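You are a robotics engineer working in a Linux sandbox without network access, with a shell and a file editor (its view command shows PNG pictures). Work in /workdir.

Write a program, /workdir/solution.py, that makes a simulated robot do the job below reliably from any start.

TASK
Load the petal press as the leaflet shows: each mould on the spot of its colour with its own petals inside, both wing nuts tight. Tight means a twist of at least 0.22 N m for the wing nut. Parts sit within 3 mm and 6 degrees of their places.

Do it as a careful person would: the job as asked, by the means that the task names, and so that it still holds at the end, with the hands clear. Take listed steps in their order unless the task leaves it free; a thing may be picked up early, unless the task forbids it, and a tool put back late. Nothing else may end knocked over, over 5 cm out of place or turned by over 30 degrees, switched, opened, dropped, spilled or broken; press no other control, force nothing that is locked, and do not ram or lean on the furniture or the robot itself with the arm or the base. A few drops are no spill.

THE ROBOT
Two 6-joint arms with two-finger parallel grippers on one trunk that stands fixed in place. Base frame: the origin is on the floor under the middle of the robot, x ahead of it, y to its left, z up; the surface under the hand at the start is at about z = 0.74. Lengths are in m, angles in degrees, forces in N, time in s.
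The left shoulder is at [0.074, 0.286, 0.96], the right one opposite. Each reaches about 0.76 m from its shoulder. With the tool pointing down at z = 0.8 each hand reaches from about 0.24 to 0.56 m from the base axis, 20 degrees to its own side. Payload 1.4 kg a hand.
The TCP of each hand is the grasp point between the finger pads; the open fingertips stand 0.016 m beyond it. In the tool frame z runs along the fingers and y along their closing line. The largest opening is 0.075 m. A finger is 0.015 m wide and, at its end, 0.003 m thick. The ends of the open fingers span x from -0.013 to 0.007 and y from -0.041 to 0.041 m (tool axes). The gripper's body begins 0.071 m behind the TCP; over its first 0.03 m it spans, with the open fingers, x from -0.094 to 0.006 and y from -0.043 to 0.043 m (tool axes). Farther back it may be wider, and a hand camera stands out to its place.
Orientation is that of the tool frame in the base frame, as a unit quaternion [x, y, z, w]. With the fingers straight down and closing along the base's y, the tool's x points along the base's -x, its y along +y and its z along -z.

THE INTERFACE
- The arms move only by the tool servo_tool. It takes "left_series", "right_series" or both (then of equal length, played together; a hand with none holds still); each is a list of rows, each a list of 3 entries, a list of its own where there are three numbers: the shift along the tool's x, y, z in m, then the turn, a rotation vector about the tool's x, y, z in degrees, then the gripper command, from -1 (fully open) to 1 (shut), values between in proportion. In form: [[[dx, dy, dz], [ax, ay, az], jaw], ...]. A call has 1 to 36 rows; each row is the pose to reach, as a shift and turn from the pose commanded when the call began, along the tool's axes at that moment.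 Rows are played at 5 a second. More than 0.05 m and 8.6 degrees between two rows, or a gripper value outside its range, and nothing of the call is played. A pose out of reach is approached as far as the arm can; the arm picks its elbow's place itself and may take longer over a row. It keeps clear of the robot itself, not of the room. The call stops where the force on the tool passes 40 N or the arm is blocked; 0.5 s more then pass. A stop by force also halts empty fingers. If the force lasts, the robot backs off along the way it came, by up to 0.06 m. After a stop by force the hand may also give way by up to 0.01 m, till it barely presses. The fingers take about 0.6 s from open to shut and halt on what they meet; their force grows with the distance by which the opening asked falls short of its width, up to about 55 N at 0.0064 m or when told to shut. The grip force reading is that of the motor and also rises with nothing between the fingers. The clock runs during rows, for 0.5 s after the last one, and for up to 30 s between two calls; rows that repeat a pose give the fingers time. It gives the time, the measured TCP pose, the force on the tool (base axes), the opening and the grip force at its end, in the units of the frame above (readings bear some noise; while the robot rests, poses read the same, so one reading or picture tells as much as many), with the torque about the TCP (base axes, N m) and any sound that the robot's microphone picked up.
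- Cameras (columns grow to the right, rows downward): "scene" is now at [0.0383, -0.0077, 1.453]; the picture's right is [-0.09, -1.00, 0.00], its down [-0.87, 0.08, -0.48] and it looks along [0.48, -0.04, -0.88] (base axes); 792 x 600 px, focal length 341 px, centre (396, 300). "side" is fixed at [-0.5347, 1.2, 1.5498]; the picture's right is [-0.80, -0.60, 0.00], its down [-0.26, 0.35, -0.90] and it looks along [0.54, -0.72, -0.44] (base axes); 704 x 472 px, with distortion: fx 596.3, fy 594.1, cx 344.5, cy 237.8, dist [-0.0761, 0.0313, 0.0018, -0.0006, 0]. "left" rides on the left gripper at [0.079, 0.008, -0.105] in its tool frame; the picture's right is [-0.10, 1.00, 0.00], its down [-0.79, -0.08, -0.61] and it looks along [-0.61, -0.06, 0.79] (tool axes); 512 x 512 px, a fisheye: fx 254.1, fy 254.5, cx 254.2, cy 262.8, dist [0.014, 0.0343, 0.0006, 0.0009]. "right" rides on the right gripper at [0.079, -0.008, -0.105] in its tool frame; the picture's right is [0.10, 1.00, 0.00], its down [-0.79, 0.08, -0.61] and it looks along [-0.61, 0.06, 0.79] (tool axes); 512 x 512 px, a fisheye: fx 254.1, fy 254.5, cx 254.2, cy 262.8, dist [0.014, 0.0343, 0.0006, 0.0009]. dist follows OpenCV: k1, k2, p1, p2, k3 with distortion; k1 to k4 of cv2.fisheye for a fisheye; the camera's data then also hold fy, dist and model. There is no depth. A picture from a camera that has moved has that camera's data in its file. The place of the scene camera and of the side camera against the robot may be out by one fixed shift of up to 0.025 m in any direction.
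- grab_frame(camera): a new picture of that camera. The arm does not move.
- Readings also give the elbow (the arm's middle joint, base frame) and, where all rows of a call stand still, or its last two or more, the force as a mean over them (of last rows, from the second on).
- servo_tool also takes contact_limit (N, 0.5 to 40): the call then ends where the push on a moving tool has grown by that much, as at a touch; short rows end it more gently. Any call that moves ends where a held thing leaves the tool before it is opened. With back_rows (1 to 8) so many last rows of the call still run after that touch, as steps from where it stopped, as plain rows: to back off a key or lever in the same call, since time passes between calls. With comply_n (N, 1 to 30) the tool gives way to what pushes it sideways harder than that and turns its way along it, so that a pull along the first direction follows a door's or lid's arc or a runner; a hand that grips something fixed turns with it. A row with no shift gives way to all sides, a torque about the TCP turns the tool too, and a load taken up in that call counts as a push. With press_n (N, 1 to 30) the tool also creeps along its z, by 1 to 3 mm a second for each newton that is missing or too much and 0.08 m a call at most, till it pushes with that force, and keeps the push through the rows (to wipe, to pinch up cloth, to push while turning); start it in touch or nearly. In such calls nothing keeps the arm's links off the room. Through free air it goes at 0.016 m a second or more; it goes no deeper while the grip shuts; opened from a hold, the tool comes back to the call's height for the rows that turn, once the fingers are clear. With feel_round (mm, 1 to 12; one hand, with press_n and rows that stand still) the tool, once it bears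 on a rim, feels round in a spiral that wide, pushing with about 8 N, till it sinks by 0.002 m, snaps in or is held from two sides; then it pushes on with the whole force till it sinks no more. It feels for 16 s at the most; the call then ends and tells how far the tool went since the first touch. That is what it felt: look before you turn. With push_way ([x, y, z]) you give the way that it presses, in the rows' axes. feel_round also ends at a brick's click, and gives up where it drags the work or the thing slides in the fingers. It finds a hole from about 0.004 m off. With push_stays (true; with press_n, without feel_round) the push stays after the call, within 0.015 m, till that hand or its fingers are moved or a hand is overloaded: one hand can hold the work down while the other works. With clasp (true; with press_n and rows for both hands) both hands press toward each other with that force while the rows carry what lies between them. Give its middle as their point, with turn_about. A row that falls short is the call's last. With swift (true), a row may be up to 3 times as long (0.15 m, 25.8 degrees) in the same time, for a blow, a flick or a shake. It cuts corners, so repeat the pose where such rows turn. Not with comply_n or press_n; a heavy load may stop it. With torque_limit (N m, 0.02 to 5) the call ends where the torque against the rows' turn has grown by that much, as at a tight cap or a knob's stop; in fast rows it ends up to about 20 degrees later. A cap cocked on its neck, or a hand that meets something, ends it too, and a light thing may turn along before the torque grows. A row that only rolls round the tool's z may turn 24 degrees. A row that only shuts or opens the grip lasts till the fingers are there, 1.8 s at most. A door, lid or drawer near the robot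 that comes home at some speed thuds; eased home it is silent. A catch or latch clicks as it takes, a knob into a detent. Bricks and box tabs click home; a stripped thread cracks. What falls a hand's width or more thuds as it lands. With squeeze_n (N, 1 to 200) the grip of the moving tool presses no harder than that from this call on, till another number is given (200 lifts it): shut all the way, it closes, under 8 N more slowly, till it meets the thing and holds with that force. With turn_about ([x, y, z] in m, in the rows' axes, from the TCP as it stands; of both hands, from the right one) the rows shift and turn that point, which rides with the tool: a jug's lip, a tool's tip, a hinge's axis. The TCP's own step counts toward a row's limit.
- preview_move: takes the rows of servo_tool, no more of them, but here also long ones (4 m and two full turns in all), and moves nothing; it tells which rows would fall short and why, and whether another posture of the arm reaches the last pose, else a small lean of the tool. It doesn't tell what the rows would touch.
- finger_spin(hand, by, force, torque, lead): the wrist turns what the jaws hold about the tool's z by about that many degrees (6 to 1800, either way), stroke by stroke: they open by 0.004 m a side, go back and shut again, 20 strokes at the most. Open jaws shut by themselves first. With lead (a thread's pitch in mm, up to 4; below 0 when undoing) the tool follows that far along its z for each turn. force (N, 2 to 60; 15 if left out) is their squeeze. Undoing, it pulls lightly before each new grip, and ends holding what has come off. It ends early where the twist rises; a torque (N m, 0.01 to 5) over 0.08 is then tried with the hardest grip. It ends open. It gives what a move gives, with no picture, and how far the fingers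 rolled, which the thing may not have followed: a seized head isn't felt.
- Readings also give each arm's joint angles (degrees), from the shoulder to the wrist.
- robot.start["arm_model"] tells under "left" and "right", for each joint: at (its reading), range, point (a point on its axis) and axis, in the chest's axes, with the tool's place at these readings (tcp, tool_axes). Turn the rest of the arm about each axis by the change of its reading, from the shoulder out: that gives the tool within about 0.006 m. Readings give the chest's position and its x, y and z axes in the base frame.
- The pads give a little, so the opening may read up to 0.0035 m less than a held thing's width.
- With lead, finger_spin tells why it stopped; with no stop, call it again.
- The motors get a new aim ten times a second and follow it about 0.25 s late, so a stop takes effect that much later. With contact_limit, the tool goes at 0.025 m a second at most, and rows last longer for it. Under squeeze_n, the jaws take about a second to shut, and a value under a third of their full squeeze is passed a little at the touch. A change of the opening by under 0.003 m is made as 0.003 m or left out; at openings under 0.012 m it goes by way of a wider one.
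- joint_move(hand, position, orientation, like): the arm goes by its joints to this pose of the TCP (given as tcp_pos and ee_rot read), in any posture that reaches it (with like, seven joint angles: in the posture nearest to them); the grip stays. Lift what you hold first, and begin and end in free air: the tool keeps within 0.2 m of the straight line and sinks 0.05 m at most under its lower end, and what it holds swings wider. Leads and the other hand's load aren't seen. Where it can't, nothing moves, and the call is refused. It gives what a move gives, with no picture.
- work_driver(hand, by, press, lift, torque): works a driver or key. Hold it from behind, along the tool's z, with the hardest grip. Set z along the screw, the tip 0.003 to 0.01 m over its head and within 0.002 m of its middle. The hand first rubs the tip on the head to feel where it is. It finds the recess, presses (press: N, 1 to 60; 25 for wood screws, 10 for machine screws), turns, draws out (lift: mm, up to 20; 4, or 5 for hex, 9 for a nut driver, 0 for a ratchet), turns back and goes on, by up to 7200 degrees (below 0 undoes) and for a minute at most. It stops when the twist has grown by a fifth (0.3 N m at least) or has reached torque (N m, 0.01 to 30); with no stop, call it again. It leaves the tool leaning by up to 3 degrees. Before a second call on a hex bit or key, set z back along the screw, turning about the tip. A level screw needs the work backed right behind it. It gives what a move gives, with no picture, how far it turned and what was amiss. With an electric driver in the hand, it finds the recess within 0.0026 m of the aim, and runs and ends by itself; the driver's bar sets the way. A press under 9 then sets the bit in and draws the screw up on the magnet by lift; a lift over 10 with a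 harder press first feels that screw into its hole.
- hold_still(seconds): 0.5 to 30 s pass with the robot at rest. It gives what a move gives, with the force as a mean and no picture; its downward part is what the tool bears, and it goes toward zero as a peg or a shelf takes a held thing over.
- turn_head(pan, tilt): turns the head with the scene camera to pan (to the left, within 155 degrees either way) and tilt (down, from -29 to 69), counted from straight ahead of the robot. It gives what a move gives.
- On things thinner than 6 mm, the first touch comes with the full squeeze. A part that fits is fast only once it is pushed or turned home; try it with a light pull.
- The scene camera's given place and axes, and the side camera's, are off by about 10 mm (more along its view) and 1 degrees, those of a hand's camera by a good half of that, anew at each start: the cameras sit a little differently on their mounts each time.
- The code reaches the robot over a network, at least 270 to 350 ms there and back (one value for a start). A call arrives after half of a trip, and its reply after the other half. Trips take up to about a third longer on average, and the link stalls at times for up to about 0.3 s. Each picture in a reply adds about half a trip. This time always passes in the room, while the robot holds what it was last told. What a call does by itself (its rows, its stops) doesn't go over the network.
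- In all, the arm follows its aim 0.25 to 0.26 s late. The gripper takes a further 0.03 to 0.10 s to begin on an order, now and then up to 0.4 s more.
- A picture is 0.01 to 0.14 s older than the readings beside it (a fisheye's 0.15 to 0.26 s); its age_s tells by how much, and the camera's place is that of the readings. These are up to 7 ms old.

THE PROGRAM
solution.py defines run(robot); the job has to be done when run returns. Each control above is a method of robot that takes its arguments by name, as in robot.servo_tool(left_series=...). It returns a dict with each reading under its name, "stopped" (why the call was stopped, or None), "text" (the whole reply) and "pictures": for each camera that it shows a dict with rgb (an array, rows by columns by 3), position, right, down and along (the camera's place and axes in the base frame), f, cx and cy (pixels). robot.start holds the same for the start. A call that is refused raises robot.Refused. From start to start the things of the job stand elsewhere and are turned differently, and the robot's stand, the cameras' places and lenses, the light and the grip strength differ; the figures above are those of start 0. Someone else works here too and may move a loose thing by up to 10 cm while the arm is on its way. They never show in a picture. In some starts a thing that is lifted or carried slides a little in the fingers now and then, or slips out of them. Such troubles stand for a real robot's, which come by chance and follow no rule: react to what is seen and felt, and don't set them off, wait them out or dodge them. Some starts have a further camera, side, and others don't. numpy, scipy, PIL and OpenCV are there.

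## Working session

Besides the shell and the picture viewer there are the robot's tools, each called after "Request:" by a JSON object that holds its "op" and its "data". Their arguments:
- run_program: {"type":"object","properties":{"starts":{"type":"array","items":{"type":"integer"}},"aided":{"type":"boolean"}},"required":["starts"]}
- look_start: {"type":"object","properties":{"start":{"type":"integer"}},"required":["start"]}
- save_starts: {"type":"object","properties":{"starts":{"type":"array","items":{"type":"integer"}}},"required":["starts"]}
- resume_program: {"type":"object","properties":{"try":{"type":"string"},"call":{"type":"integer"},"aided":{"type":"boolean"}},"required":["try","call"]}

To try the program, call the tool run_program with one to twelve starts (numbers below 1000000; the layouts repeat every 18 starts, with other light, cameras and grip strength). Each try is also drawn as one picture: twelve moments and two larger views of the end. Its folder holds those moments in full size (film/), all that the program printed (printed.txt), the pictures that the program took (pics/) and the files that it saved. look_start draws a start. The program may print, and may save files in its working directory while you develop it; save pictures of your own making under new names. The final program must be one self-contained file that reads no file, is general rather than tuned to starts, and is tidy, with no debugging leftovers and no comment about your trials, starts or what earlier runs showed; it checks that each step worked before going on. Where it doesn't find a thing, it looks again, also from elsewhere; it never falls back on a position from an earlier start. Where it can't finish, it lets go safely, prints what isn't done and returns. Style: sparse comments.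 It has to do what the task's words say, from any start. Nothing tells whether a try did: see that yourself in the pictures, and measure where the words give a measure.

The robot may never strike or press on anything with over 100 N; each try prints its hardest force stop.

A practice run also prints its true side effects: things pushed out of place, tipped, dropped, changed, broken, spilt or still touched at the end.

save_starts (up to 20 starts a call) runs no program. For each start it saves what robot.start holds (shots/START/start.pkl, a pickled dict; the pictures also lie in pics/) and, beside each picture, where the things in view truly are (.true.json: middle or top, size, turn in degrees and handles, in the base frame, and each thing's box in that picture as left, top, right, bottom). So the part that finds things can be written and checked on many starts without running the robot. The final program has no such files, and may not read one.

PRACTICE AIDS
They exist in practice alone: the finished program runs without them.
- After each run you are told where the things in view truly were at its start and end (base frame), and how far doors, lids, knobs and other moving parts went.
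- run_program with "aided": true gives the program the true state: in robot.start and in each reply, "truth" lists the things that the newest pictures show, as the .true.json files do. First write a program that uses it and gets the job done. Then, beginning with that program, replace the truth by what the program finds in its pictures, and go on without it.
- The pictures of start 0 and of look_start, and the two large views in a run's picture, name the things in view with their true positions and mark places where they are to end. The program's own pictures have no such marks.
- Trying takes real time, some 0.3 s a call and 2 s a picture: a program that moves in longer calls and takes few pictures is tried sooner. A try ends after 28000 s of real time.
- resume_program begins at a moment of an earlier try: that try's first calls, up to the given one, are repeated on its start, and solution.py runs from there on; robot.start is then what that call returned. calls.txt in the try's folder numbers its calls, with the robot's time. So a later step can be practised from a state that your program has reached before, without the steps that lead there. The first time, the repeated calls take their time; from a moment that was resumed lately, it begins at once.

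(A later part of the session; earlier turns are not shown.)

```bash
cd /workdir && cat src/arm.py src/bench.py
```

```text
# ---------------------------------------------------------------- the arms

class Trouble(Exception):
    """A step did not work out; the caller looks again and tries anew."""


class Arm:
    """Works in true poses: the differences from the motors' readings are learnt from the hand's pictures."""
    FRICTION = np.radians([0.22, 0.7, -0.55, 0.65, 0.55, 0.42])
    STIFFNESS = np.array([80, 80, 80, 10, 10, 10.0])
    SHAKE = [a * (-1) ** i for i, a in enumerate(np.linspace(3, 1, 10))] + [0]
    OFFSET, PLAY, TOOL, ROOT, SAG = slice(0, 6), slice(6, 12), slice(12, 18), slice(18, 21), slice(21, 25)
    FINGERS = [(side, finger_shape(side), finger_shape(side, 1.0)) for side in (1, -1)]
    PALM = palm_shape()
    WIDE = 0.075

    def __init__(self, world, robot, name):
        self.world, self.robot, self.name = world, robot, name
        self.chain = Chain(1 if name == "left" else -1)
        self.rest = np.radians([75 * self.chain.side, -5, 110, 75, 0, 0])
        self.at = world.claim(self, 25)
        self.theta = np.zeros(25)
        self.theta[self.TOOL][:3] = (2.1 * MM, 0.2 * MM, -4 * MM)
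        world.reset(self.at, np.r_[np.radians([0.7, 0.9, 1.2, 2.4, 1.8, 1.6] + [0.13] * 6), sigmas(0.7, 1.2, 0.4, 0.4),
                                   0.012, 0.005, 0.005, np.radians([0.6, 0.8, 1, 0.4])])
        self.goal = None
        self.bias = np.zeros(6)
        self.opening, self.holding, self.parked = self.WIDE, None, False
        self.camera = Body(world, name + " camera")
        self.fingers = [Body(world, "finger", "finger", shape) for _, shape, _ in self.FINGERS]
        self.screens = [(f[2], finger) for f, finger in zip(self.FINGERS, self.fingers)] + [(self.PALM, self)]
        self.q = self.chain.joints(robot.start[name + "_joint angles"])
        self.read(robot.start)
        mount = inv(self.chain.fk(self.q)) @ camera_pose(robot.start["pictures"][name])
        self.camera.put(self.pose() @ inv(twist(self.theta[self.TOOL])) @ mount, sigmas(4.5, 4.5, 0.4, 0.4), self)

    def errors(self, q, theta):
        fore = q[..., 1] + q[..., 2]
        load = np.stack([np.sin(q[..., 1]) + 0.75 * np.sin(fore) - 1.1, np.sin(fore) - 0.8,
                         np.sin(fore + q[..., 3]), np.sin(q[..., 4])], -1)
        error = np.zeros_like(q) + theta[self.OFFSET] + theta[self.PLAY]
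        error[..., 1:5] += load * theta[self.SAG]
        return error

    def pose(self, x=None, q=None):
        theta = self.theta if x is None else self.theta + x[self.at]
        q = self.q if q is None else q
        return shifted(self.chain.fk(q + self.errors(q, theta)) @ twist(theta[self.TOOL]), theta[self.ROOT])

    def link(self):
        J, R = self.chain.jacobian(self.q + self.errors(self.q, self.theta)), self.pose()[:3, :3]
        own = J @ np.array([self.errors(self.q, e) for e in np.eye(25)]).T
        own[:, self.TOOL] = np.kron(np.eye(2), R)
        own[:3, self.ROOT] = np.eye(3)
        L = np.zeros((6, len(self.world.P)))
        L[:, self.at] = own
        return L

    def absorb(self, x):
        self.theta += x[self.at]

    def solve(self, T):
        """The readings at which the tool truly has these poses, and their margin to the joints' limits."""
        q = self.chain.ik(shifted(T, -self.theta[self.ROOT]) @ inv(twist(self.theta[self.TOOL])))[0]
        q = q - self.errors(q - self.errors(q, self.theta), self.theta)
        return q, self.chain.margin(q)

    def near(self, T, margin=2 * DEG):
        """Joint angles for a pose, leant and drawn in as little as the arm's reach asks."""
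        out = unit((T[:3, 3] - self.chain.root) * (1, 1, 0))
        steps = grid(np.radians(np.arange(-30, 42, 1.5)), np.arange(0, 0.2, 0.01))
        steps = steps[np.argsort(abs(steps[:, 0]) + 12 * steps[:, 1], kind="stable")]
        leans = Rotation.from_rotvec(steps[:, :1] * np.cross(out, UP)).as_matrix()
        q, room = self.solve(pose(leans @ T[:3, :3], T[:3, 3] - steps[:, 1:] * out))
        q[:, 5] = np.clip(q[:, 5], self.chain.LOW[5] + 1.01 * margin, self.chain.HIGH[5] - 1.01 * margin)
        fits = np.nonzero(self.chain.margin(q) >= margin)[0]
        if not len(fits):
            raise Trouble("out of reach")
        return q[fits[0]]

    def read(self, reply):
        """Fuses the rounded readings of joints, tool and elbow into finer joint angles."""
        self.reply, name = reply, self.name
        q = self.chain.joints(reply[name + "_joint angles"])
        T, points, axes = self.chain.frames(q)
        J, elbow = self.chain.jacobian(q), np.zeros((3, 6))
        elbow[:, :2] = np.cross(axes[:2], points[2] - points[:2]).T
        turn = rotvec(Rotation.from_quat(reply[name + "_ee_rot"]).as_matrix() @ T[:3, :3].T)
        A = np.r_[np.eye(6) / 5, J[:3], J[3:] / 8, elbow / 2]
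        b = np.r_[np.zeros(6), reply[name + "_tcp_pos"] - T[:3, 3], turn / 8, (reply[name + "_elbow"] - points[2]) / 2]
        q = q + np.linalg.lstsq(A, b, rcond=None)[0]
        travel, self.q = norm(q - self.q), q
        self.world.fade(self.at[self.PLAY], 0.7 * math.exp(-travel / 0.3), 0.13 * DEG)
        self.world.loosen(self.at[self.ROOT], 0.3 * MM * math.sqrt(travel))
        self.width = reply[name + "_width"]
        for (side, _, _), finger in zip(self.FINGERS, self.fingers):
            finger.put(self.pose() @ pose(p=(0, side * self.width / 2, 0)), [1e-5, 1e-4, 1e-5, 1e-5, 1e-5, 1e-5], self)

    def anchor(self, q):
        """A move by the joints, after which the commanded pose is known exactly."""
        T = self.chain.fk(q)
        reply = self.robot.joint_move(hand=self.name, position=T[:3, 3].tolist(),
                                      orientation=Rotation.from_matrix(T[:3, :3]).as_quat().tolist())
        self.read(reply)
        self.goal, self.adrift = (self.q, True) if reply["stopped"] else (q, False)

    def play(self, path, pace=0.04, **options):
        """Runs through joint poses; an entry may be a (pose, opening) pair."""
        steps, last = [], self.goal
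        for entry in path:
            q, self.opening = entry if isinstance(entry, tuple) else (entry, self.opening)
            for n in range(1, 500):
                qs = np.linspace(last, q, n + 1)
                Ts = np.array([self.chain.fk(v) for v in qs])
                D = inv(Ts[:-1]) @ Ts[1:]
                if norm(D[:, :3, 3]).max() < pace and norm(rotvec(D[:, :3, :3])).max() < 8.3 * DEG:
                    break
            steps += [(v, T, self.opening) for v, T in zip(qs[1:], Ts[1:])]
            last = q
        self.parked = False
        for k in range(0, len(steps), 36):
            start, rows = inv(self.chain.fk(self.goal)), []
            for _, T, opening in steps[k:k + 36]:
                x = untwist(start @ T)
                rows.append([x[:3].tolist(), np.degrees(x[3:]).tolist(), float(np.clip(1 - 2 * opening / self.WIDE, -1, 1))])
            reply = self.robot.servo_tool(**{self.name + "_series": rows}, **options)
            self.read(reply)
            self.goal = steps[k + len(rows) - 1][0]
            if reply["stopped"]:
                self.goal, self.adrift = self.q, True
                raise Trouble("the %s arm stopped: %s" % (self.name, reply["stopped"]))

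    def settle(self, path, end, free=True, shake=True, **options):
        """Ends a move by rocking the joints out of their friction, so that they come to rest where they should."""
        rocking = [end + a * self.FRICTION for a in (self.SHAKE if shake else [0])]
        self.play([q - self.bias for q in path + rocking], **options)
        if free and shake:
            note("rest", np.degrees(self.q - end), (self.pose() - self.pose(q=end))[:3, 3] / MM)
            self.bias += 0.35 * np.clip(self.q - end, -0.5 * DEG, 0.5 * DEG)

    def rates(self, q, point):
        """The twist of a point that rides on the tool, per unit of each joint."""
        return lever(self.chain.jacobian(q + self.errors(q, self.theta)), self.pose(q=q)[:3, 3], point)

    def strain(self, q, point, force, torque=0.0):
        """How far the soft joints have to be aimed beyond q to press down and to twist about the vertical."""
        return self.rates(q, point).T @ (0, 0, -force, 0, 0, torque) / self.STIFFNESS

    def led(self, path):
        """Aims each joint ahead by its friction, so that a steady move follows the path."""
        speed = np.gradient(np.array([self.q, *path]), axis=0)[1:]
        return list(path + abs(self.FRICTION) * np.clip(speed / (0.08 * DEG), -1, 1) - self.bias)


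# ---------------------------------------------------------------- looking

class Bench:
    def __init__(self, robot):
        self.robot, self.world = robot, World()
        self.arms = [Arm(self.world, robot, name) for name in ("left", "right")]
        self.head = Body(self.world, "head camera")
        self.parts = []
        self.base = self.add("base", "base", base_shape(), "slate")
        self.lids = [self.add(c + " lid", "lid", lid_shape(c), c) for c in PAIRS]
        self.lowers = [self.add(c + " lower mould", "lower", lower_shape(c), c) for c in PAIRS]
        self.bar = self.add("clamp bar", "bar", bar_shape(), "beech")
        self.petals = [self.add(c + " petals", "petal", petal_shape(c), c) for c in PAIRS.values()]
        self.sleeves, self.washers, self.nuts = (
            [self.add("%s %d" % (kind, i), kind, shape, paint) for i in (1, 2)] for kind, shape, paint in (
                ("sleeve", ring_shape(9, HEIGHT["sleeve"], "black").done(), "black"),
                ("washer", ring_shape(11.6, HEIGHT["washer"], "steel").done(), "steel"),
                ("nut", nut_shape(), "brass")))
        self.board = Body(self.world, "petal board", "board", board_shape())
        self.table = self.from_edge = self.from_tall = None

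    def add(self, name, kind, shape, paint):
        self.parts.append(Body(self.world, name, kind, shape, paint))
        return self.parts[-1]

    def things(self, without=()):
        return [(b.shape, b.pose()) for b in self.parts if b.known and b not in without]

    def picture(self, camera):
        return View(self.robot.grab_frame(camera=camera)["pictures"][camera])

    def map_table(self, top):
        _, label, stats, _ = cv2.connectedComponentsWithStats(opened(top.like("wood") > 0.6, 4 * MM).astype(np.uint8))
        wood = label == 1 + stats[1:, cv2.CC_STAT_AREA].argmax()
        self.table = distance_from(distance_from(wood) > 0.065) > 0.062

    def map_clutter(self, top):
        ours = top.covered([(b.shape, b.pose()) for b in (*self.parts, self.board) if b.known])
        clutter = (top.like("wood") < 0.5) & (distance_from(ours) > 6 * MM)
        pale = (top.hue[2] > math.log(110)) & (top.hue[0] < 0.2) & (top.hue[1] < 0.3)
        self.from_edge = distance_from(opened(clutter, 4 * MM))
        tall = np.maximum.accumulate(opened(clutter & pale, 8 * MM) & (np.arange(CELLS[0]) > 80)[:, None])
        self.from_tall = distance_from(tall) - np.cumsum(tall, 0) * CELL
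        ends = np.where(self.table, np.arange(CELLS[0])[:, None], 0).max(0)[100:-100]
        self.wall = CORNER[0] + np.percentile(ends, 80) * CELL + 10 * MM

    def on_map(self, P):
        """Where the table below these points lay in the head's first picture."""
        P = apply(self.mapped @ inv(self.head.pose()), P * (1, 1, 0) + TABLE * UP) - self.mapped[:3, 3]
        return self.mapped[:3, 3] + P * (Top.LEVEL - self.mapped[2, 3]) / P[..., 2:]

    def seek(self, top, body, least):
        floors = (TABLE + 16 * MM,) if body.kind == "petal" and not self.board.known else (TABLE,)
        score, T = top.find(body, self.table, self.things([body]), floors)
        note("seek", body.name, round(score, 2), None if T is None else show(T))
        if score > least:
            body.put(T, sigmas(2, 0.05, 0.05, 0.05 if body.kind in ("sleeve", "washer") else 0.2 / body.shape.radius))
            body.sure = False
        return score > least

    def survey(self):
        """Looks over the whole table with the head; the arms have to be out of the way."""
        view = self.picture("scene")
        if self.head.known:
            self.track(view, self.head, [], [])
            for b in self.parts:
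                b.known &= not (b.missed() and b.parent is None)
        else:
            self.head.put(view.pose, sigmas(0.01, 0.01, 0.001, 0.001))
        top = Top(view)
        first = self.table is None
        if first:
            self.map_table(top)
        for b in self.parts:
            if not b.known:
                self.seek(top, b, 0.55)
        self.track(view, self.head, [], [])
        if first:
            self.place_board()
            self.map_clutter(top)
            self.doubt_head()

    def place_board(self):
        stacks = [(b.pose(), x) for b, x in zip(self.petals, (-26, 78, -78, 26)) if b.known]
        if len(stacks) > 1:
            way, centre = np.polyfit([x * MM for _, x in stacks], [T[:2, 3] for T, _ in stacks], 1)
            self.board.put(flat(*centre, TABLE, math.atan2(way[1], way[0])), sigmas(1.5, 0.05, 0.05, 1))

    def doubt_head(self):
        """All that the head has found shares the error of the head camera's place."""
        eye, own = self.head.pose()[:3, 3], self.head.link()[:, self.head.at]
        F = np.zeros((len(self.world.P), 6))
        F[self.head.at] = np.eye(6)
        for b in (*self.parts, self.board):
            if b.known:
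                T = b.pose()
                shift, sight = lever(own, eye, T[:3, 3])[:3], T[:3, 3] - eye
                F[b.at[:3]] = T[:3, :3].T @ (shift - np.outer(sight / sight[2], shift[2]))
                F[b.at[5]] = own[5]
        self.world.P += F * sigmas(14, 18, 0.9, 0.9) ** 2 @ F.T
        self.mapped = self.head.pose()

    def track(self, view, camera, fingers, screens, held=None):
        """Updates the world from one picture and tells whether the picture agreed with it."""
        eye = camera.pose()[:3, 3]
        scale = {b: view.lens.f[0] / norm(b.pose()[:3, 3] - eye) for b in self.parts if b.known}
        bodies = [b for b in scale if camera is self.head or scale[b] > 550]
        fixed = [b for b in bodies if b is not held]
        match = Match(self.world, view, camera, bodies, screens)
        if fingers:
            match.search(fingers, 3)
        if fixed:
            match.search(fixed, 8)
            match.fit(fixed + fingers, 7, (4, 3, 2.5, 2, 1.6, 1.3))
        for b in bodies:
            doubt = np.sqrt(self.world.P[b.at, b.at]) * np.repeat((1, b.shape.radius), 3)
            if not b.sure and scale[b] > 900 and self.in_view(view, b, screens) > 0.9:
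                view.pose = camera.pose(match.x)
                others = [(o.shape, o.pose(match.x)) for o in bodies if o is not b]
                fit, T = best_turn(view, b, b.pose(match.x), others + [(s, n.pose(match.x)) for s, n in screens])
                if fit > 0.55:
                    b.local = b.local @ twist(match.x[b.at]) @ inv(b.pose(match.x)) @ T @ inv(twist(match.x[b.at]))
                    b.sure = scale[b] > 1300
            elif doubt.max() * scale[b] > 1:
                match.search([b], 3, rounds=3)
        agreed = match.fit(bodies + fingers, 4 if view.lens.k is not None else 2)
        if any(b.missed() for b in bodies):
            agreed = match.fit([b for b in bodies + fingers if not b.missed()])
        note("track", camera.name, round(agreed, 2), "missed:", [(b.name, int(b.seen), round(float(b.support), 2)) for b in bodies if b.missed()])
        self.world.absorb(match.x, match.P)
        view.pose = camera.pose()
        for b in fixed:
            self.world.loosen(b.at, sigmas(0.08, 0.005, 0.005, 0.003 / b.shape.radius))
        record(self, view, screens)
        return agreed > 0.5

    def in_view(self, view, body, screens):
        """The share of a part that is in the picture and not behind the hand."""
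        P = apply(body.pose(), body.shape.rows[::5, :3])
        free = view.lens.shows(view.pixels(P))
        if screens:
            free &= cast(view.pose[:3, 3], P, [(s, node.pose()) for s, node in screens])[0] > 1
        return free.mean()

    def look(self, arm):
        view = self.picture(arm.name)
        self.track(view, arm.camera, [] if arm.holding else arm.fingers, arm.screens, arm.holding)
        return view
```

```bash
cd /workdir && cat src/plan.py src/job.py
```

```text
# ---------------------------------------------------------------- choosing grips and ways

# Height of the fingertips over a part's foot, and how far above its seat the part starts to engage, in mm.
TIP_HEIGHT = {"lower": 7.0, "petal": 3.0, "lid": 4.0, "sleeve": 20.0, "bar": 3.5, "washer": 1.0, "nut": 2.0}
ENTRY = {"lower": 5.0, "petal": 3.0, "lid": 7.5, "sleeve": 68.6, "bar": 34.6, "washer": 20.6, "nut": 2.0}
ROUND = ("sleeve", "washer")
LEANS = np.radians([-40, -30, -20, -10, 0, 8, 16, 23, 30, 36, 42, 48])


class Grip:
    """The tool's pose on a part: the fingers close level, and lean about their closing line."""

    def __init__(self, body, x, y, turn, width, lean, cost):
        half, tip = (FRONT - BACK) / 2, TIP_HEIGHT[body.kind]
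        overlap = HEIGHT[body.kind] - tip
        R = rot_axis(1, -lean) @ DOWN
        along = np.clip(2 * half * math.sin(lean) / overlap, -1, 1) * (half - 2.5)
        G = pose(R, -R @ ((FRONT + BACK) / 2 + along, 0, TIP - overlap / 3) * MM)
        G[2, 3] += tip * MM - apply(G, np.array([(FRONT, 0, TIP), (BACK, 0, TIP)]) * MM)[:, 2].min()
        self.pose = flat(x * MM, y * MM, 0, turn) @ G
        self.width, self.lean, self.cost = width * MM, lean, cost


def grips(body):
    quarter = math.pi / 2
    if body.kind in ROUND:
        holds = [(0, 0, 0, 18 if body.kind == "sleeve" else 23.5, 0)]
    elif body.kind == "nut":
        holds = [(0, 0, 0, 16, 0)]
    elif body.kind == "bar":
        holds = [(x, 0, 0, 32, abs(x + 15) / 40) for x in (0, -20, -45)]
    else:
        outline = PETALS[body.paint] if body.kind == "petal" else MOULD
        width, length = np.ptp(outline, axis=0)
        waist = outline[outline[:, 0].argmax(), 1] if body.kind == "petal" else -2
        holds = [(0, 0, k * quarter, length, 0) for k in (0, 2)] + [(0, waist, k * quarter, width, 0.7) for k in (1, 3)]
    return [Grip(body, *hold[:4], lean, hold[4]) for hold in holds for lean in LEANS]


def twins(body, T, seated=False):
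    """The poses that look the same, or serve the same on the press."""
    count = 24 if body.kind in ROUND or (seated and body.kind == "nut") else 2 if body.kind in ("bar", "nut") else 1
    return T @ pose(rot_axis(2, np.arange(count) * 2 * math.pi / count))


def hand_points():
    """Balls that cover the hand: centres, radii and the finger that each rides on."""
    rows = [(*p, 0.05 * d, side) for side in (1, -1) for d in (0, 4, 9, 16, 27, 42, 60, 80)
            for p in finger_section(d, side, 0, 3 + d // 16)[0 if d in (0, 27) else 3 + d // 16:]]
    rows += [(*p, 11, 0) for p in grid(np.linspace(-86, 0, 6), np.linspace(-38, 38, 5), [-78])]
    rows += [(*p, 11, 0) for p in grid((-86, 0), (-45, 45), [-105])]
    rows += [(*p, 8, 0) for p in at(circle(34, -44, 0, 6), -190)]
    rows += [(*p, 14, 0) for p in grid((70, 92), (-16, 0, 16), (-120, -100))]
    rows = np.array(rows, float)
    return rows[:, :3] * MM, rows[:, 3] * MM, rows[:, 4]


class Room:
    """Distances to everything but one part; the hand comes straight down, so only the gap sideways counts."""
    POINTS, RADII, SIDES = hand_points()
    AMPLE = 15 * MM

    def __init__(self, bench, without=None):
        self.bench, self.blocks = bench, []
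        for b in (*bench.parts, bench.board):
            for _, corners, _ in b.shape.solids if b.known and b is not without else ():
                P = apply(b.pose(), corners)
                self.blocks.append((P[:, :2].min(0), P.max(0), ConvexHull(P[:, :2]).equations))

    def gaps(self, P, radii):
        mapped = self.bench.on_map(P)
        gap = np.minimum.reduce([self.bench.from_tall[cell_of(mapped)] + 0.3 * (P[..., 2] - TABLE) - 3 * MM,
                                 self.bench.wall - mapped[..., 0], P[..., 0] - 0.14])
        low = P[..., 2] - radii
        gap[low < TABLE] = -1
        least, most = P.reshape(-1, 3).min(0) - 0.03, P.reshape(-1, 3).max(0) + 0.03
        for lo, hi, sides in self.blocks:
            if (hi > least).all() and (lo < most[:2]).all():
                near = (low < hi[2]) & (abs(P[..., :2] - (lo + hi[:2]) / 2) < (hi[:2] - lo) / 2 + 0.03).all(-1)
                gap[near] = np.minimum(gap[near], (P[near][:, :2] @ sides[:, :2].T + sides[:, 2]).max(-1))
        return np.minimum((gap - radii).min(-1), self.AMPLE)

    def hand(self, T, opening):
        P = self.POINTS + np.multiply.outer(np.zeros(len(T)) + opening, self.SIDES)[..., None] * (0, 0.5, 0)
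        return self.gaps(P @ np.swapaxes(T[:, :3, :3], 1, 2) + T[:, None, :3, 3], self.RADII)

    def part(self, body, T):
        P = body.shape.rows[::4, :3]
        return self.gaps(P @ np.swapaxes(T[:, :3, :3], 1, 2) + T[:, None, :3, 3] + 0.2 * MM * UP, 0.0)


class Move:
    def __init__(self, arm, grip, start, end, cost):
        self.arm, self.grip, self.start, self.end, self.cost = arm, grip, start, end, cost
        self.final = True


class Planner:
    DETOUR = 3.0

    def __init__(self, bench, body):
        self.bench, self.body, self.room, self.grips = bench, body, Room(bench, body), grips(body)
        self.G = np.array([g.pose for g in self.grips])
        self.widths, self.leans = np.array([(g.width, g.lean) for g in self.grips]).T

    def costs(self, arm, poses, seating=False, check=True):
        """The cost of each grip (columns) on the part at each pose (rows)."""
        T = poses[:, None] @ self.G
        rise = (ENTRY[self.body.kind] * seating + 6) * MM
        margin = np.minimum(arm.solve(T)[1], arm.solve(shifted(T, rise * UP))[1])
        lean = np.where(self.leans > 0, self.leans, -0.8 * self.leans) / DEG
        cost = (lean / (20 if seating else 30)) ** 2 + (5 * DEG / np.maximum(margin, DEG)) ** 2
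        cost = cost + (seating * np.array([g.cost for g in self.grips]))
        cost[margin < 2.5 * DEG] = np.inf
        i, k = np.nonzero(cost < np.inf)
        if check and len(i):
            gap = self.room.hand(shifted(T[i, k], 2.5 * MM * UP), self.widths[k] + (3 if seating else 9) * MM) / MM
            cost[i, k] += np.where(gap > 0.5, 6 / (1.5 + np.maximum(gap, 0)), np.inf)
        return cost

    def spots(self):
        """Free level places on the table, for a change of grip or of hand."""
        P = grid(np.arange(0.24, 0.56, 0.02), np.arange(-0.4, 0.41, 0.02), [TABLE + 0.5 * MM])
        reach = min(norm(self.body.shape.corners[:, :2]).max(), 0.035)
        free = self.bench.from_edge[cell_of(self.bench.on_map(P))] > reach + 8 * MM
        P = P[free & (self.room.gaps(P[:, None] + at(np.r_[circle(reach), circle(reach / 2)], 0), 0.0) > 4 * MM)]
        turns = rot_axis(2, np.arange(12) * math.pi / 6)
        return pose(turns, P[:, None] * (1, 1, 0) + TABLE * UP)

    def plan(self, seat):
        arms = self.bench.arms
        starts, ends = twins(self.body, self.body.pose()), twins(self.body, seat, True)
        picks = np.array([self.costs(arm, starts) for arm in arms])
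        places = np.array([self.costs(arm, ends, True) for arm in arms])
        total = picks.min(1) + places.min(1)
        a, k = np.unravel_index(total.argmin(), total.shape)
        best = Move(arms[a], self.grips[k], starts[picks[a, :, k].argmin()], ends[places[a, :, k].argmin()], total.min())
        if best.cost > picks.min() + places.min() + self.DETOUR + 1:
            best = self.detour(starts, picks, places, best)
        return best

    def detour(self, starts, picks, places, best):
        arms, spots = self.bench.arms, self.spots()
        if not len(spots):
            return best
        rough = np.array([self.costs(arm, spots.reshape(-1, 4, 4), check=False) for arm in arms])
        put, take = ((rough + c.min(1)[:, None]).min((0, 2)).reshape(-1, 12) for c in (picks, places))
        alike = min(12, len(starts))
        take = np.tile(take.reshape(len(spots), alike, -1).min(1), alike)
        hope = (put + take).ravel() + self.DETOUR
        for n in np.argsort(hope)[:60:3]:
            T = spots.reshape(-1, 4, 4)[n]
            if hope[n] + 1 >= best.cost:
                break
            if self.room.part(self.body, T[None])[0] < 4 * MM:
                continue
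            put = picks.min(1) + [self.costs(arm, T[None])[0] for arm in arms]
            take = places.min(1) + [self.costs(arm, twins(self.body, T)).min(0) for arm in arms]
            if put.min() + take.min() + self.DETOUR < best.cost:
                a, k = np.unravel_index(put.argmin(), put.shape)
                best = Move(arms[a], self.grips[k], starts[picks[a, :, k].argmin()], T, put.min() + take.min() + self.DETOUR)
                best.final = False
        return best


# ---------------------------------------------------------------- picking and placing

SEAT = {"lower": 0.0, "petal": 12.5, "lid": 19.5, "sleeve": 0.0, "bar": 34.0, "washer": 48.0, "nut": STUD_TOP - PLATE - 2}
SQUEEZE = {"petal": 6, "lower": 30, "lid": 30}


def raised(T, height):
    return shifted(T, height * UP)


class Job:
    def __init__(self, robot):
        self.robot, self.bench = robot, Bench(robot)
        self.seats = {}

    # ------------------------------------------------------------ moving about

    def park(self, arm):
        if not arm.parked:
            T = arm.pose()
            arm.play(self.upright(arm, T, max(T[2, 3], 0.9)) + [arm.rest])
            arm.parked = True

    def upright(self, arm, T, z):
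        n = int(abs(z - T[2, 3]) / 0.025) + 1
        return [arm.near(raised(T, h)) for h in np.linspace(0, z - T[2, 3], n + 1)[1:]]

    def route(self, arm, T):
        """Up, across as low as is safe, and down."""
        for other in self.bench.arms:
            if other is not arm:
                self.park(other)
        if arm.parked:
            high = raised(T, max(0.0, 0.92 - T[2, 3]))
            gate = arm.near(shifted(high, (min(0.0, 0.34 - T[0, 3]), 0, 0)))
            return [gate, arm.near(high)] + self.upright(arm, high, T[2, 3])
        start, q0, q1 = arm.pose(), arm.q, arm.near(T)
        n = int(max(norm(T[:3, 3] - start[:3, 3]) / 0.035, norm(untwist(inv(start) @ T)[3:]) / 0.13, abs(q1 - q0)[5] / 0.2)) + 1
        line = np.array([pose(arm.pose(q=q0 + s * (q1 - q0))[:3, :3], start[:3, 3] + s * (T - start)[:3, 3])
                         for s in np.linspace(0, 1, 2 * n + 1)])
        room, body = Room(self.bench, arm.holding), arm.holding
        ends = room.hand(line[[0, -1]], arm.opening).min()
        for level in np.arange(min(start[2, 3], T[2, 3]), 0.95, 0.008):
            line[:, 2, 3] = np.maximum(line[:, 2, 3], level)
            low = raised(line[1:-1], -0.02)
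            if room.hand(low, arm.opening).min() > min(0.012, ends - 0.008) and (
                    body is None or room.part(body, low @ body.local).min() > 0.012):
                break
        path = self.upright(arm, start, line[0, 2, 3]) * bool(line[0, 2, 3] > start[2, 3] + MM)
        path += [arm.near(P) for P in line[2::2]]
        return path + self.upright(arm, raised(T, line[-1, 2, 3] - T[2, 3]), T[2, 3])

    def ease(self, arm, T, rows, **options):
        """A slow straight move with the joints rocking, so that they do not trail."""
        start = arm.pose()
        x = untwist(inv(start) @ T)
        path = [arm.near(start @ twist(x * k / rows), 0.0) + 2.3 * (-1) ** (rows - k) * arm.FRICTION for k in range(1, rows)]
        arm.settle(path, arm.near(T, 0.0), **options)

    # ------------------------------------------------------------ one part

    def pick(self, body, move):
        arm, grip, bench = move.arm, move.grip, self.bench
        body.local = body.local @ inv(body.pose()) @ move.start
        T = move.start @ grip.pose
        path = self.route(arm, raised(T, 0.04))
        arm.opening = min(arm.WIDE, grip.width + 0.03)
        arm.settle(path[:-1], path[-1])
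        bench.look(arm)
        if body.missed():
            body.known = False
            raise Trouble(body.name + " is not where it was")
        change = untwist(inv(move.start) @ body.pose())
        if norm(change[:3]) > 8 * MM or norm(change[3:]) > 8 * DEG:
            raise Trouble(body.name + " lies differently")
        T = body.pose() @ grip.pose
        spare = np.arange(3, 11) * MM
        gaps = Room(bench, body).hand(np.array([T] * len(spare)), grip.width + 2 * spare)
        arm.opening = min(arm.WIDE, grip.width + 2 * spare[np.minimum(gaps, spare).argmax()])
        self.ease(arm, T, 6)
        for attempt in range(3):
            bench.look(arm)
            T = body.pose() @ grip.pose
            off = untwist(inv(arm.pose()) @ T)
            note("pick", body.name, "off", off[:3] / MM, off[3:] / DEG, "support", round(body.support, 2))
            if body.missed():
                self.rise(arm, 0.04)
                body.known = False
                raise Trouble(body.name + " is not where it was")
            if attempt == 2 or (abs(off) < sigmas(1.5, 1.0, 2, 2)).all():
                break
            self.ease(arm, T, 1)
        arm.play([(arm.goal, 0.0)], squeeze_n=SQUEEZE.get(body.kind, 200))
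        note("width", arm.width / MM, grip.width / MM, arm.reply[arm.name + "_grip_force"])
        if not -5 * MM < arm.width - grip.width < 2.5 * MM:
            arm.play([(arm.goal, min(arm.WIDE, grip.width + 0.01))])
            self.rise(arm, 0.04)
            body.sure = False
            raise Trouble("the grip on %s failed" % body.name)
        off[[1, 3] + [5] * (body.kind not in ("petal", "nut"))] = 0
        body.put(arm.pose() @ twist(off) @ inv(grip.pose), sigmas(0.8, 0.5, 1.5, 0.01 if body.kind in ROUND else 2.5), arm)
        arm.holding = body
        self.rise(arm, 0.03)

    def rise(self, arm, height):
        T = arm.pose()
        self.ease(arm, raised(T, height), int(height / 0.008) + 2, shake=False)

    def hover(self, arm, body, seat, height):
        return raised(seat(), height * MM) @ inv(body.local)

    def misfit(self, body, seat):
        """How far the worst point of a part is from lying straight over its seat, and its height over it."""
        D = inv(seat()) @ body.pose()
        P = np.zeros((1, 3)) if body.kind in (*ROUND, "nut") else body.shape.corners[body.shape.corners[:, 2] == 0]
        return norm((apply(D, P) - P)[:, :2]).max() / MM, D[2, 3] / MM

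    def watch(self, arm, body, seat):
        self.bench.look(arm)
        x = untwist(inv(seat()) @ body.pose())
        note("held", body.name, x[:3] / MM, x[3:] / DEG, "support", round(body.support, 2), "in hand", body.local[:3, 3] / MM)
        if body.missed():
            raise Trouble(body.name + " is not seen in the hand")

    def place(self, body, move):
        arm, bench = move.arm, self.bench
        where = inv(bench.base.pose()) @ move.end

        def seat():
            return bench.base.pose() @ where

        entry = ENTRY[body.kind] * move.final
        path = self.route(arm, self.hover(arm, body, seat, entry + 10))
        arm.settle(path[:-1], path[-1])
        bench.world.loosen(body.at, sigmas(0.3, 0.2, 1, 0.01 if body.kind in ROUND else 1))
        self.watch(arm, body, seat)
        for attempt in range(4 * move.final):
            self.ease(arm, self.hover(arm, body, seat, entry + 3), 1)
            self.watch(arm, body, seat)
            if self.misfit(body, seat)[0] < 0.8:
                break
        if body.kind == "nut" and move.final:
            return self.start_nut(arm, body, seat)
        if entry > 12:
            self.ease(arm, self.hover(arm, body, seat, entry - 7), 8, free=False)
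            note("entered", self.misfit(body, seat), entry - 7)
            self.wiggle(arm, body, seat, entry - 7)
        self.ease(arm, self.hover(arm, body, seat, -2), 8, free=False)
        note("down", self.misfit(body, seat))
        if move.final:
            self.wiggle(arm, body, seat, -1)
            self.watch(arm, body, seat)
        self.release(arm, body, bench.base if move.final else None, seat)
        self.rise(arm, 0.03)
        bench.look(arm)
        x = untwist(inv(seat()) @ body.pose())
        note("RESULT", body.name, move.final, x[:3] / MM, x[3:] / DEG, "support", round(body.support, 2))
        if body.missed():
            body.known = False
            raise Trouble(body.name + " is not where it was put")

    def wiggle(self, arm, body, seat, height):
        for radius in (2 * MM, 4 * MM):
            if self.misfit(body, seat)[1] < height + 3:
                return
            T = self.hover(arm, body, seat, height - 2)
            turns = np.arange(24) * 0.55
            path = [arm.near(shifted(T, radius * np.array([math.cos(a), math.sin(a), 0])), 0.0) + 2.3 * (-1) ** k * arm.FRICTION
                    for k, a in enumerate(turns)]
            arm.settle(path, arm.near(T, 0.0), free=False)
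            note("wiggled", radius, self.misfit(body, seat))
            self.watch(arm, body, seat)

    def release(self, arm, body, parent, seat):
        T = body.pose()
        spare = np.array([1.8, 3, 4.5, 6]) * MM
        gaps = Room(self.bench, body).hand(np.array([arm.pose()] * len(spare)), arm.width + 2 * spare)
        arm.holding = None
        arm.play([(arm.q - arm.bias, arm.width + 2 * spare[np.minimum(gaps, spare).argmax()])] * 3)
        level = flat(T[0, 3], T[1, 3], seat()[2, 3], yaw_of(T))
        yaw = 0.01 if body.kind in ROUND else 0.08 / body.shape.radius
        body.put(level, sigmas(1.5, 1.5, 2, yaw) if parent else sigmas(2, 0.05, 0.05, yaw), parent)

    def seat_of(self, body):
        bench, y = self.bench, 0.0
        if body.kind == "bar":
            x = 0.0
        elif body.kind in (*ROUND, "nut"):
            x = STUD * self.seats[body]
        else:
            x = PITCH * (list(PAIRS.values() if body.kind == "petal" else PAIRS).index(body.paint) - 1.5)
            y = HOLLOW.get(body.paint, 0.0)
        return bench.base.pose() @ flat(x * MM, y * MM, (PLATE + SEAT[body.kind]) * MM)

    def mount(self, body):
        for attempt in range(6):
            try:
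                if not body.known:
                    self.survey()
                if not body.known:
                    continue
                move = Planner(self.bench, body).plan(self.seat_of(body))
                note("PLAN", body.name, move.arm.name, round(move.grip.lean / DEG), move.grip.width, round(move.cost, 1), move.final, show(move.start), show(move.end))
                if move.cost == np.inf:
                    return False
                self.pick(body, move)
                self.place(body, move)
                if move.final:
                    return True
            except Trouble as trouble:
                print(trouble)
                self.recover()
        return False

    def recover(self):
        for arm in self.bench.arms:
            if arm.holding:
                arm.holding.known, arm.holding = False, None
                arm.play([(arm.goal, arm.WIDE)])
            if arm.adrift:
                arm.anchor(arm.near(raised(arm.pose(), 0.05)))

    def survey(self):
        for arm in self.bench.arms:
            self.park(arm)
        self.bench.survey()

    def prepare(self):
        bench = self.bench
        for arm in bench.arms:
            arm.anchor(arm.rest)
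            arm.parked = True
        self.robot.turn_head(pan=0, tilt=58)
        self.survey()
        for arm in bench.arms[::-1]:
            side, (x, y, _) = arm.chain.side, bench.base.pose()[:3, 3]
            for dy, z, yaw, opening in ((0.15, 0.92, 0.0, 0.075), (0.25, 0.88, 0.9, 0.0), (0.12, 0.87, -1.3, 0.04)):
                T = pose(rot_axis(2, yaw * side) @ DOWN, (x - 0.07, y + dy * side + 0.04, z))
                path = self.route(arm, T)
                arm.opening = opening
                arm.settle(path[:-1], path[-1])
                bench.look(arm)

    def work(self):
        bench = self.bench
        self.prepare()
        for group in stages(bench):
            if len(group) == 2:
                order = sorted(group, key=lambda b: (inv(bench.base.pose()) @ b.pose())[0, 3])
                self.seats.update(zip(order, (-1, 1)))
            for body in group:
                self.mount(body)
        self.survey()


def stages(bench):
    return bench.lowers, bench.petals, bench.lids, bench.sleeves, [bench.bar], bench.washers


def run(robot):
    Job(robot).work()
```

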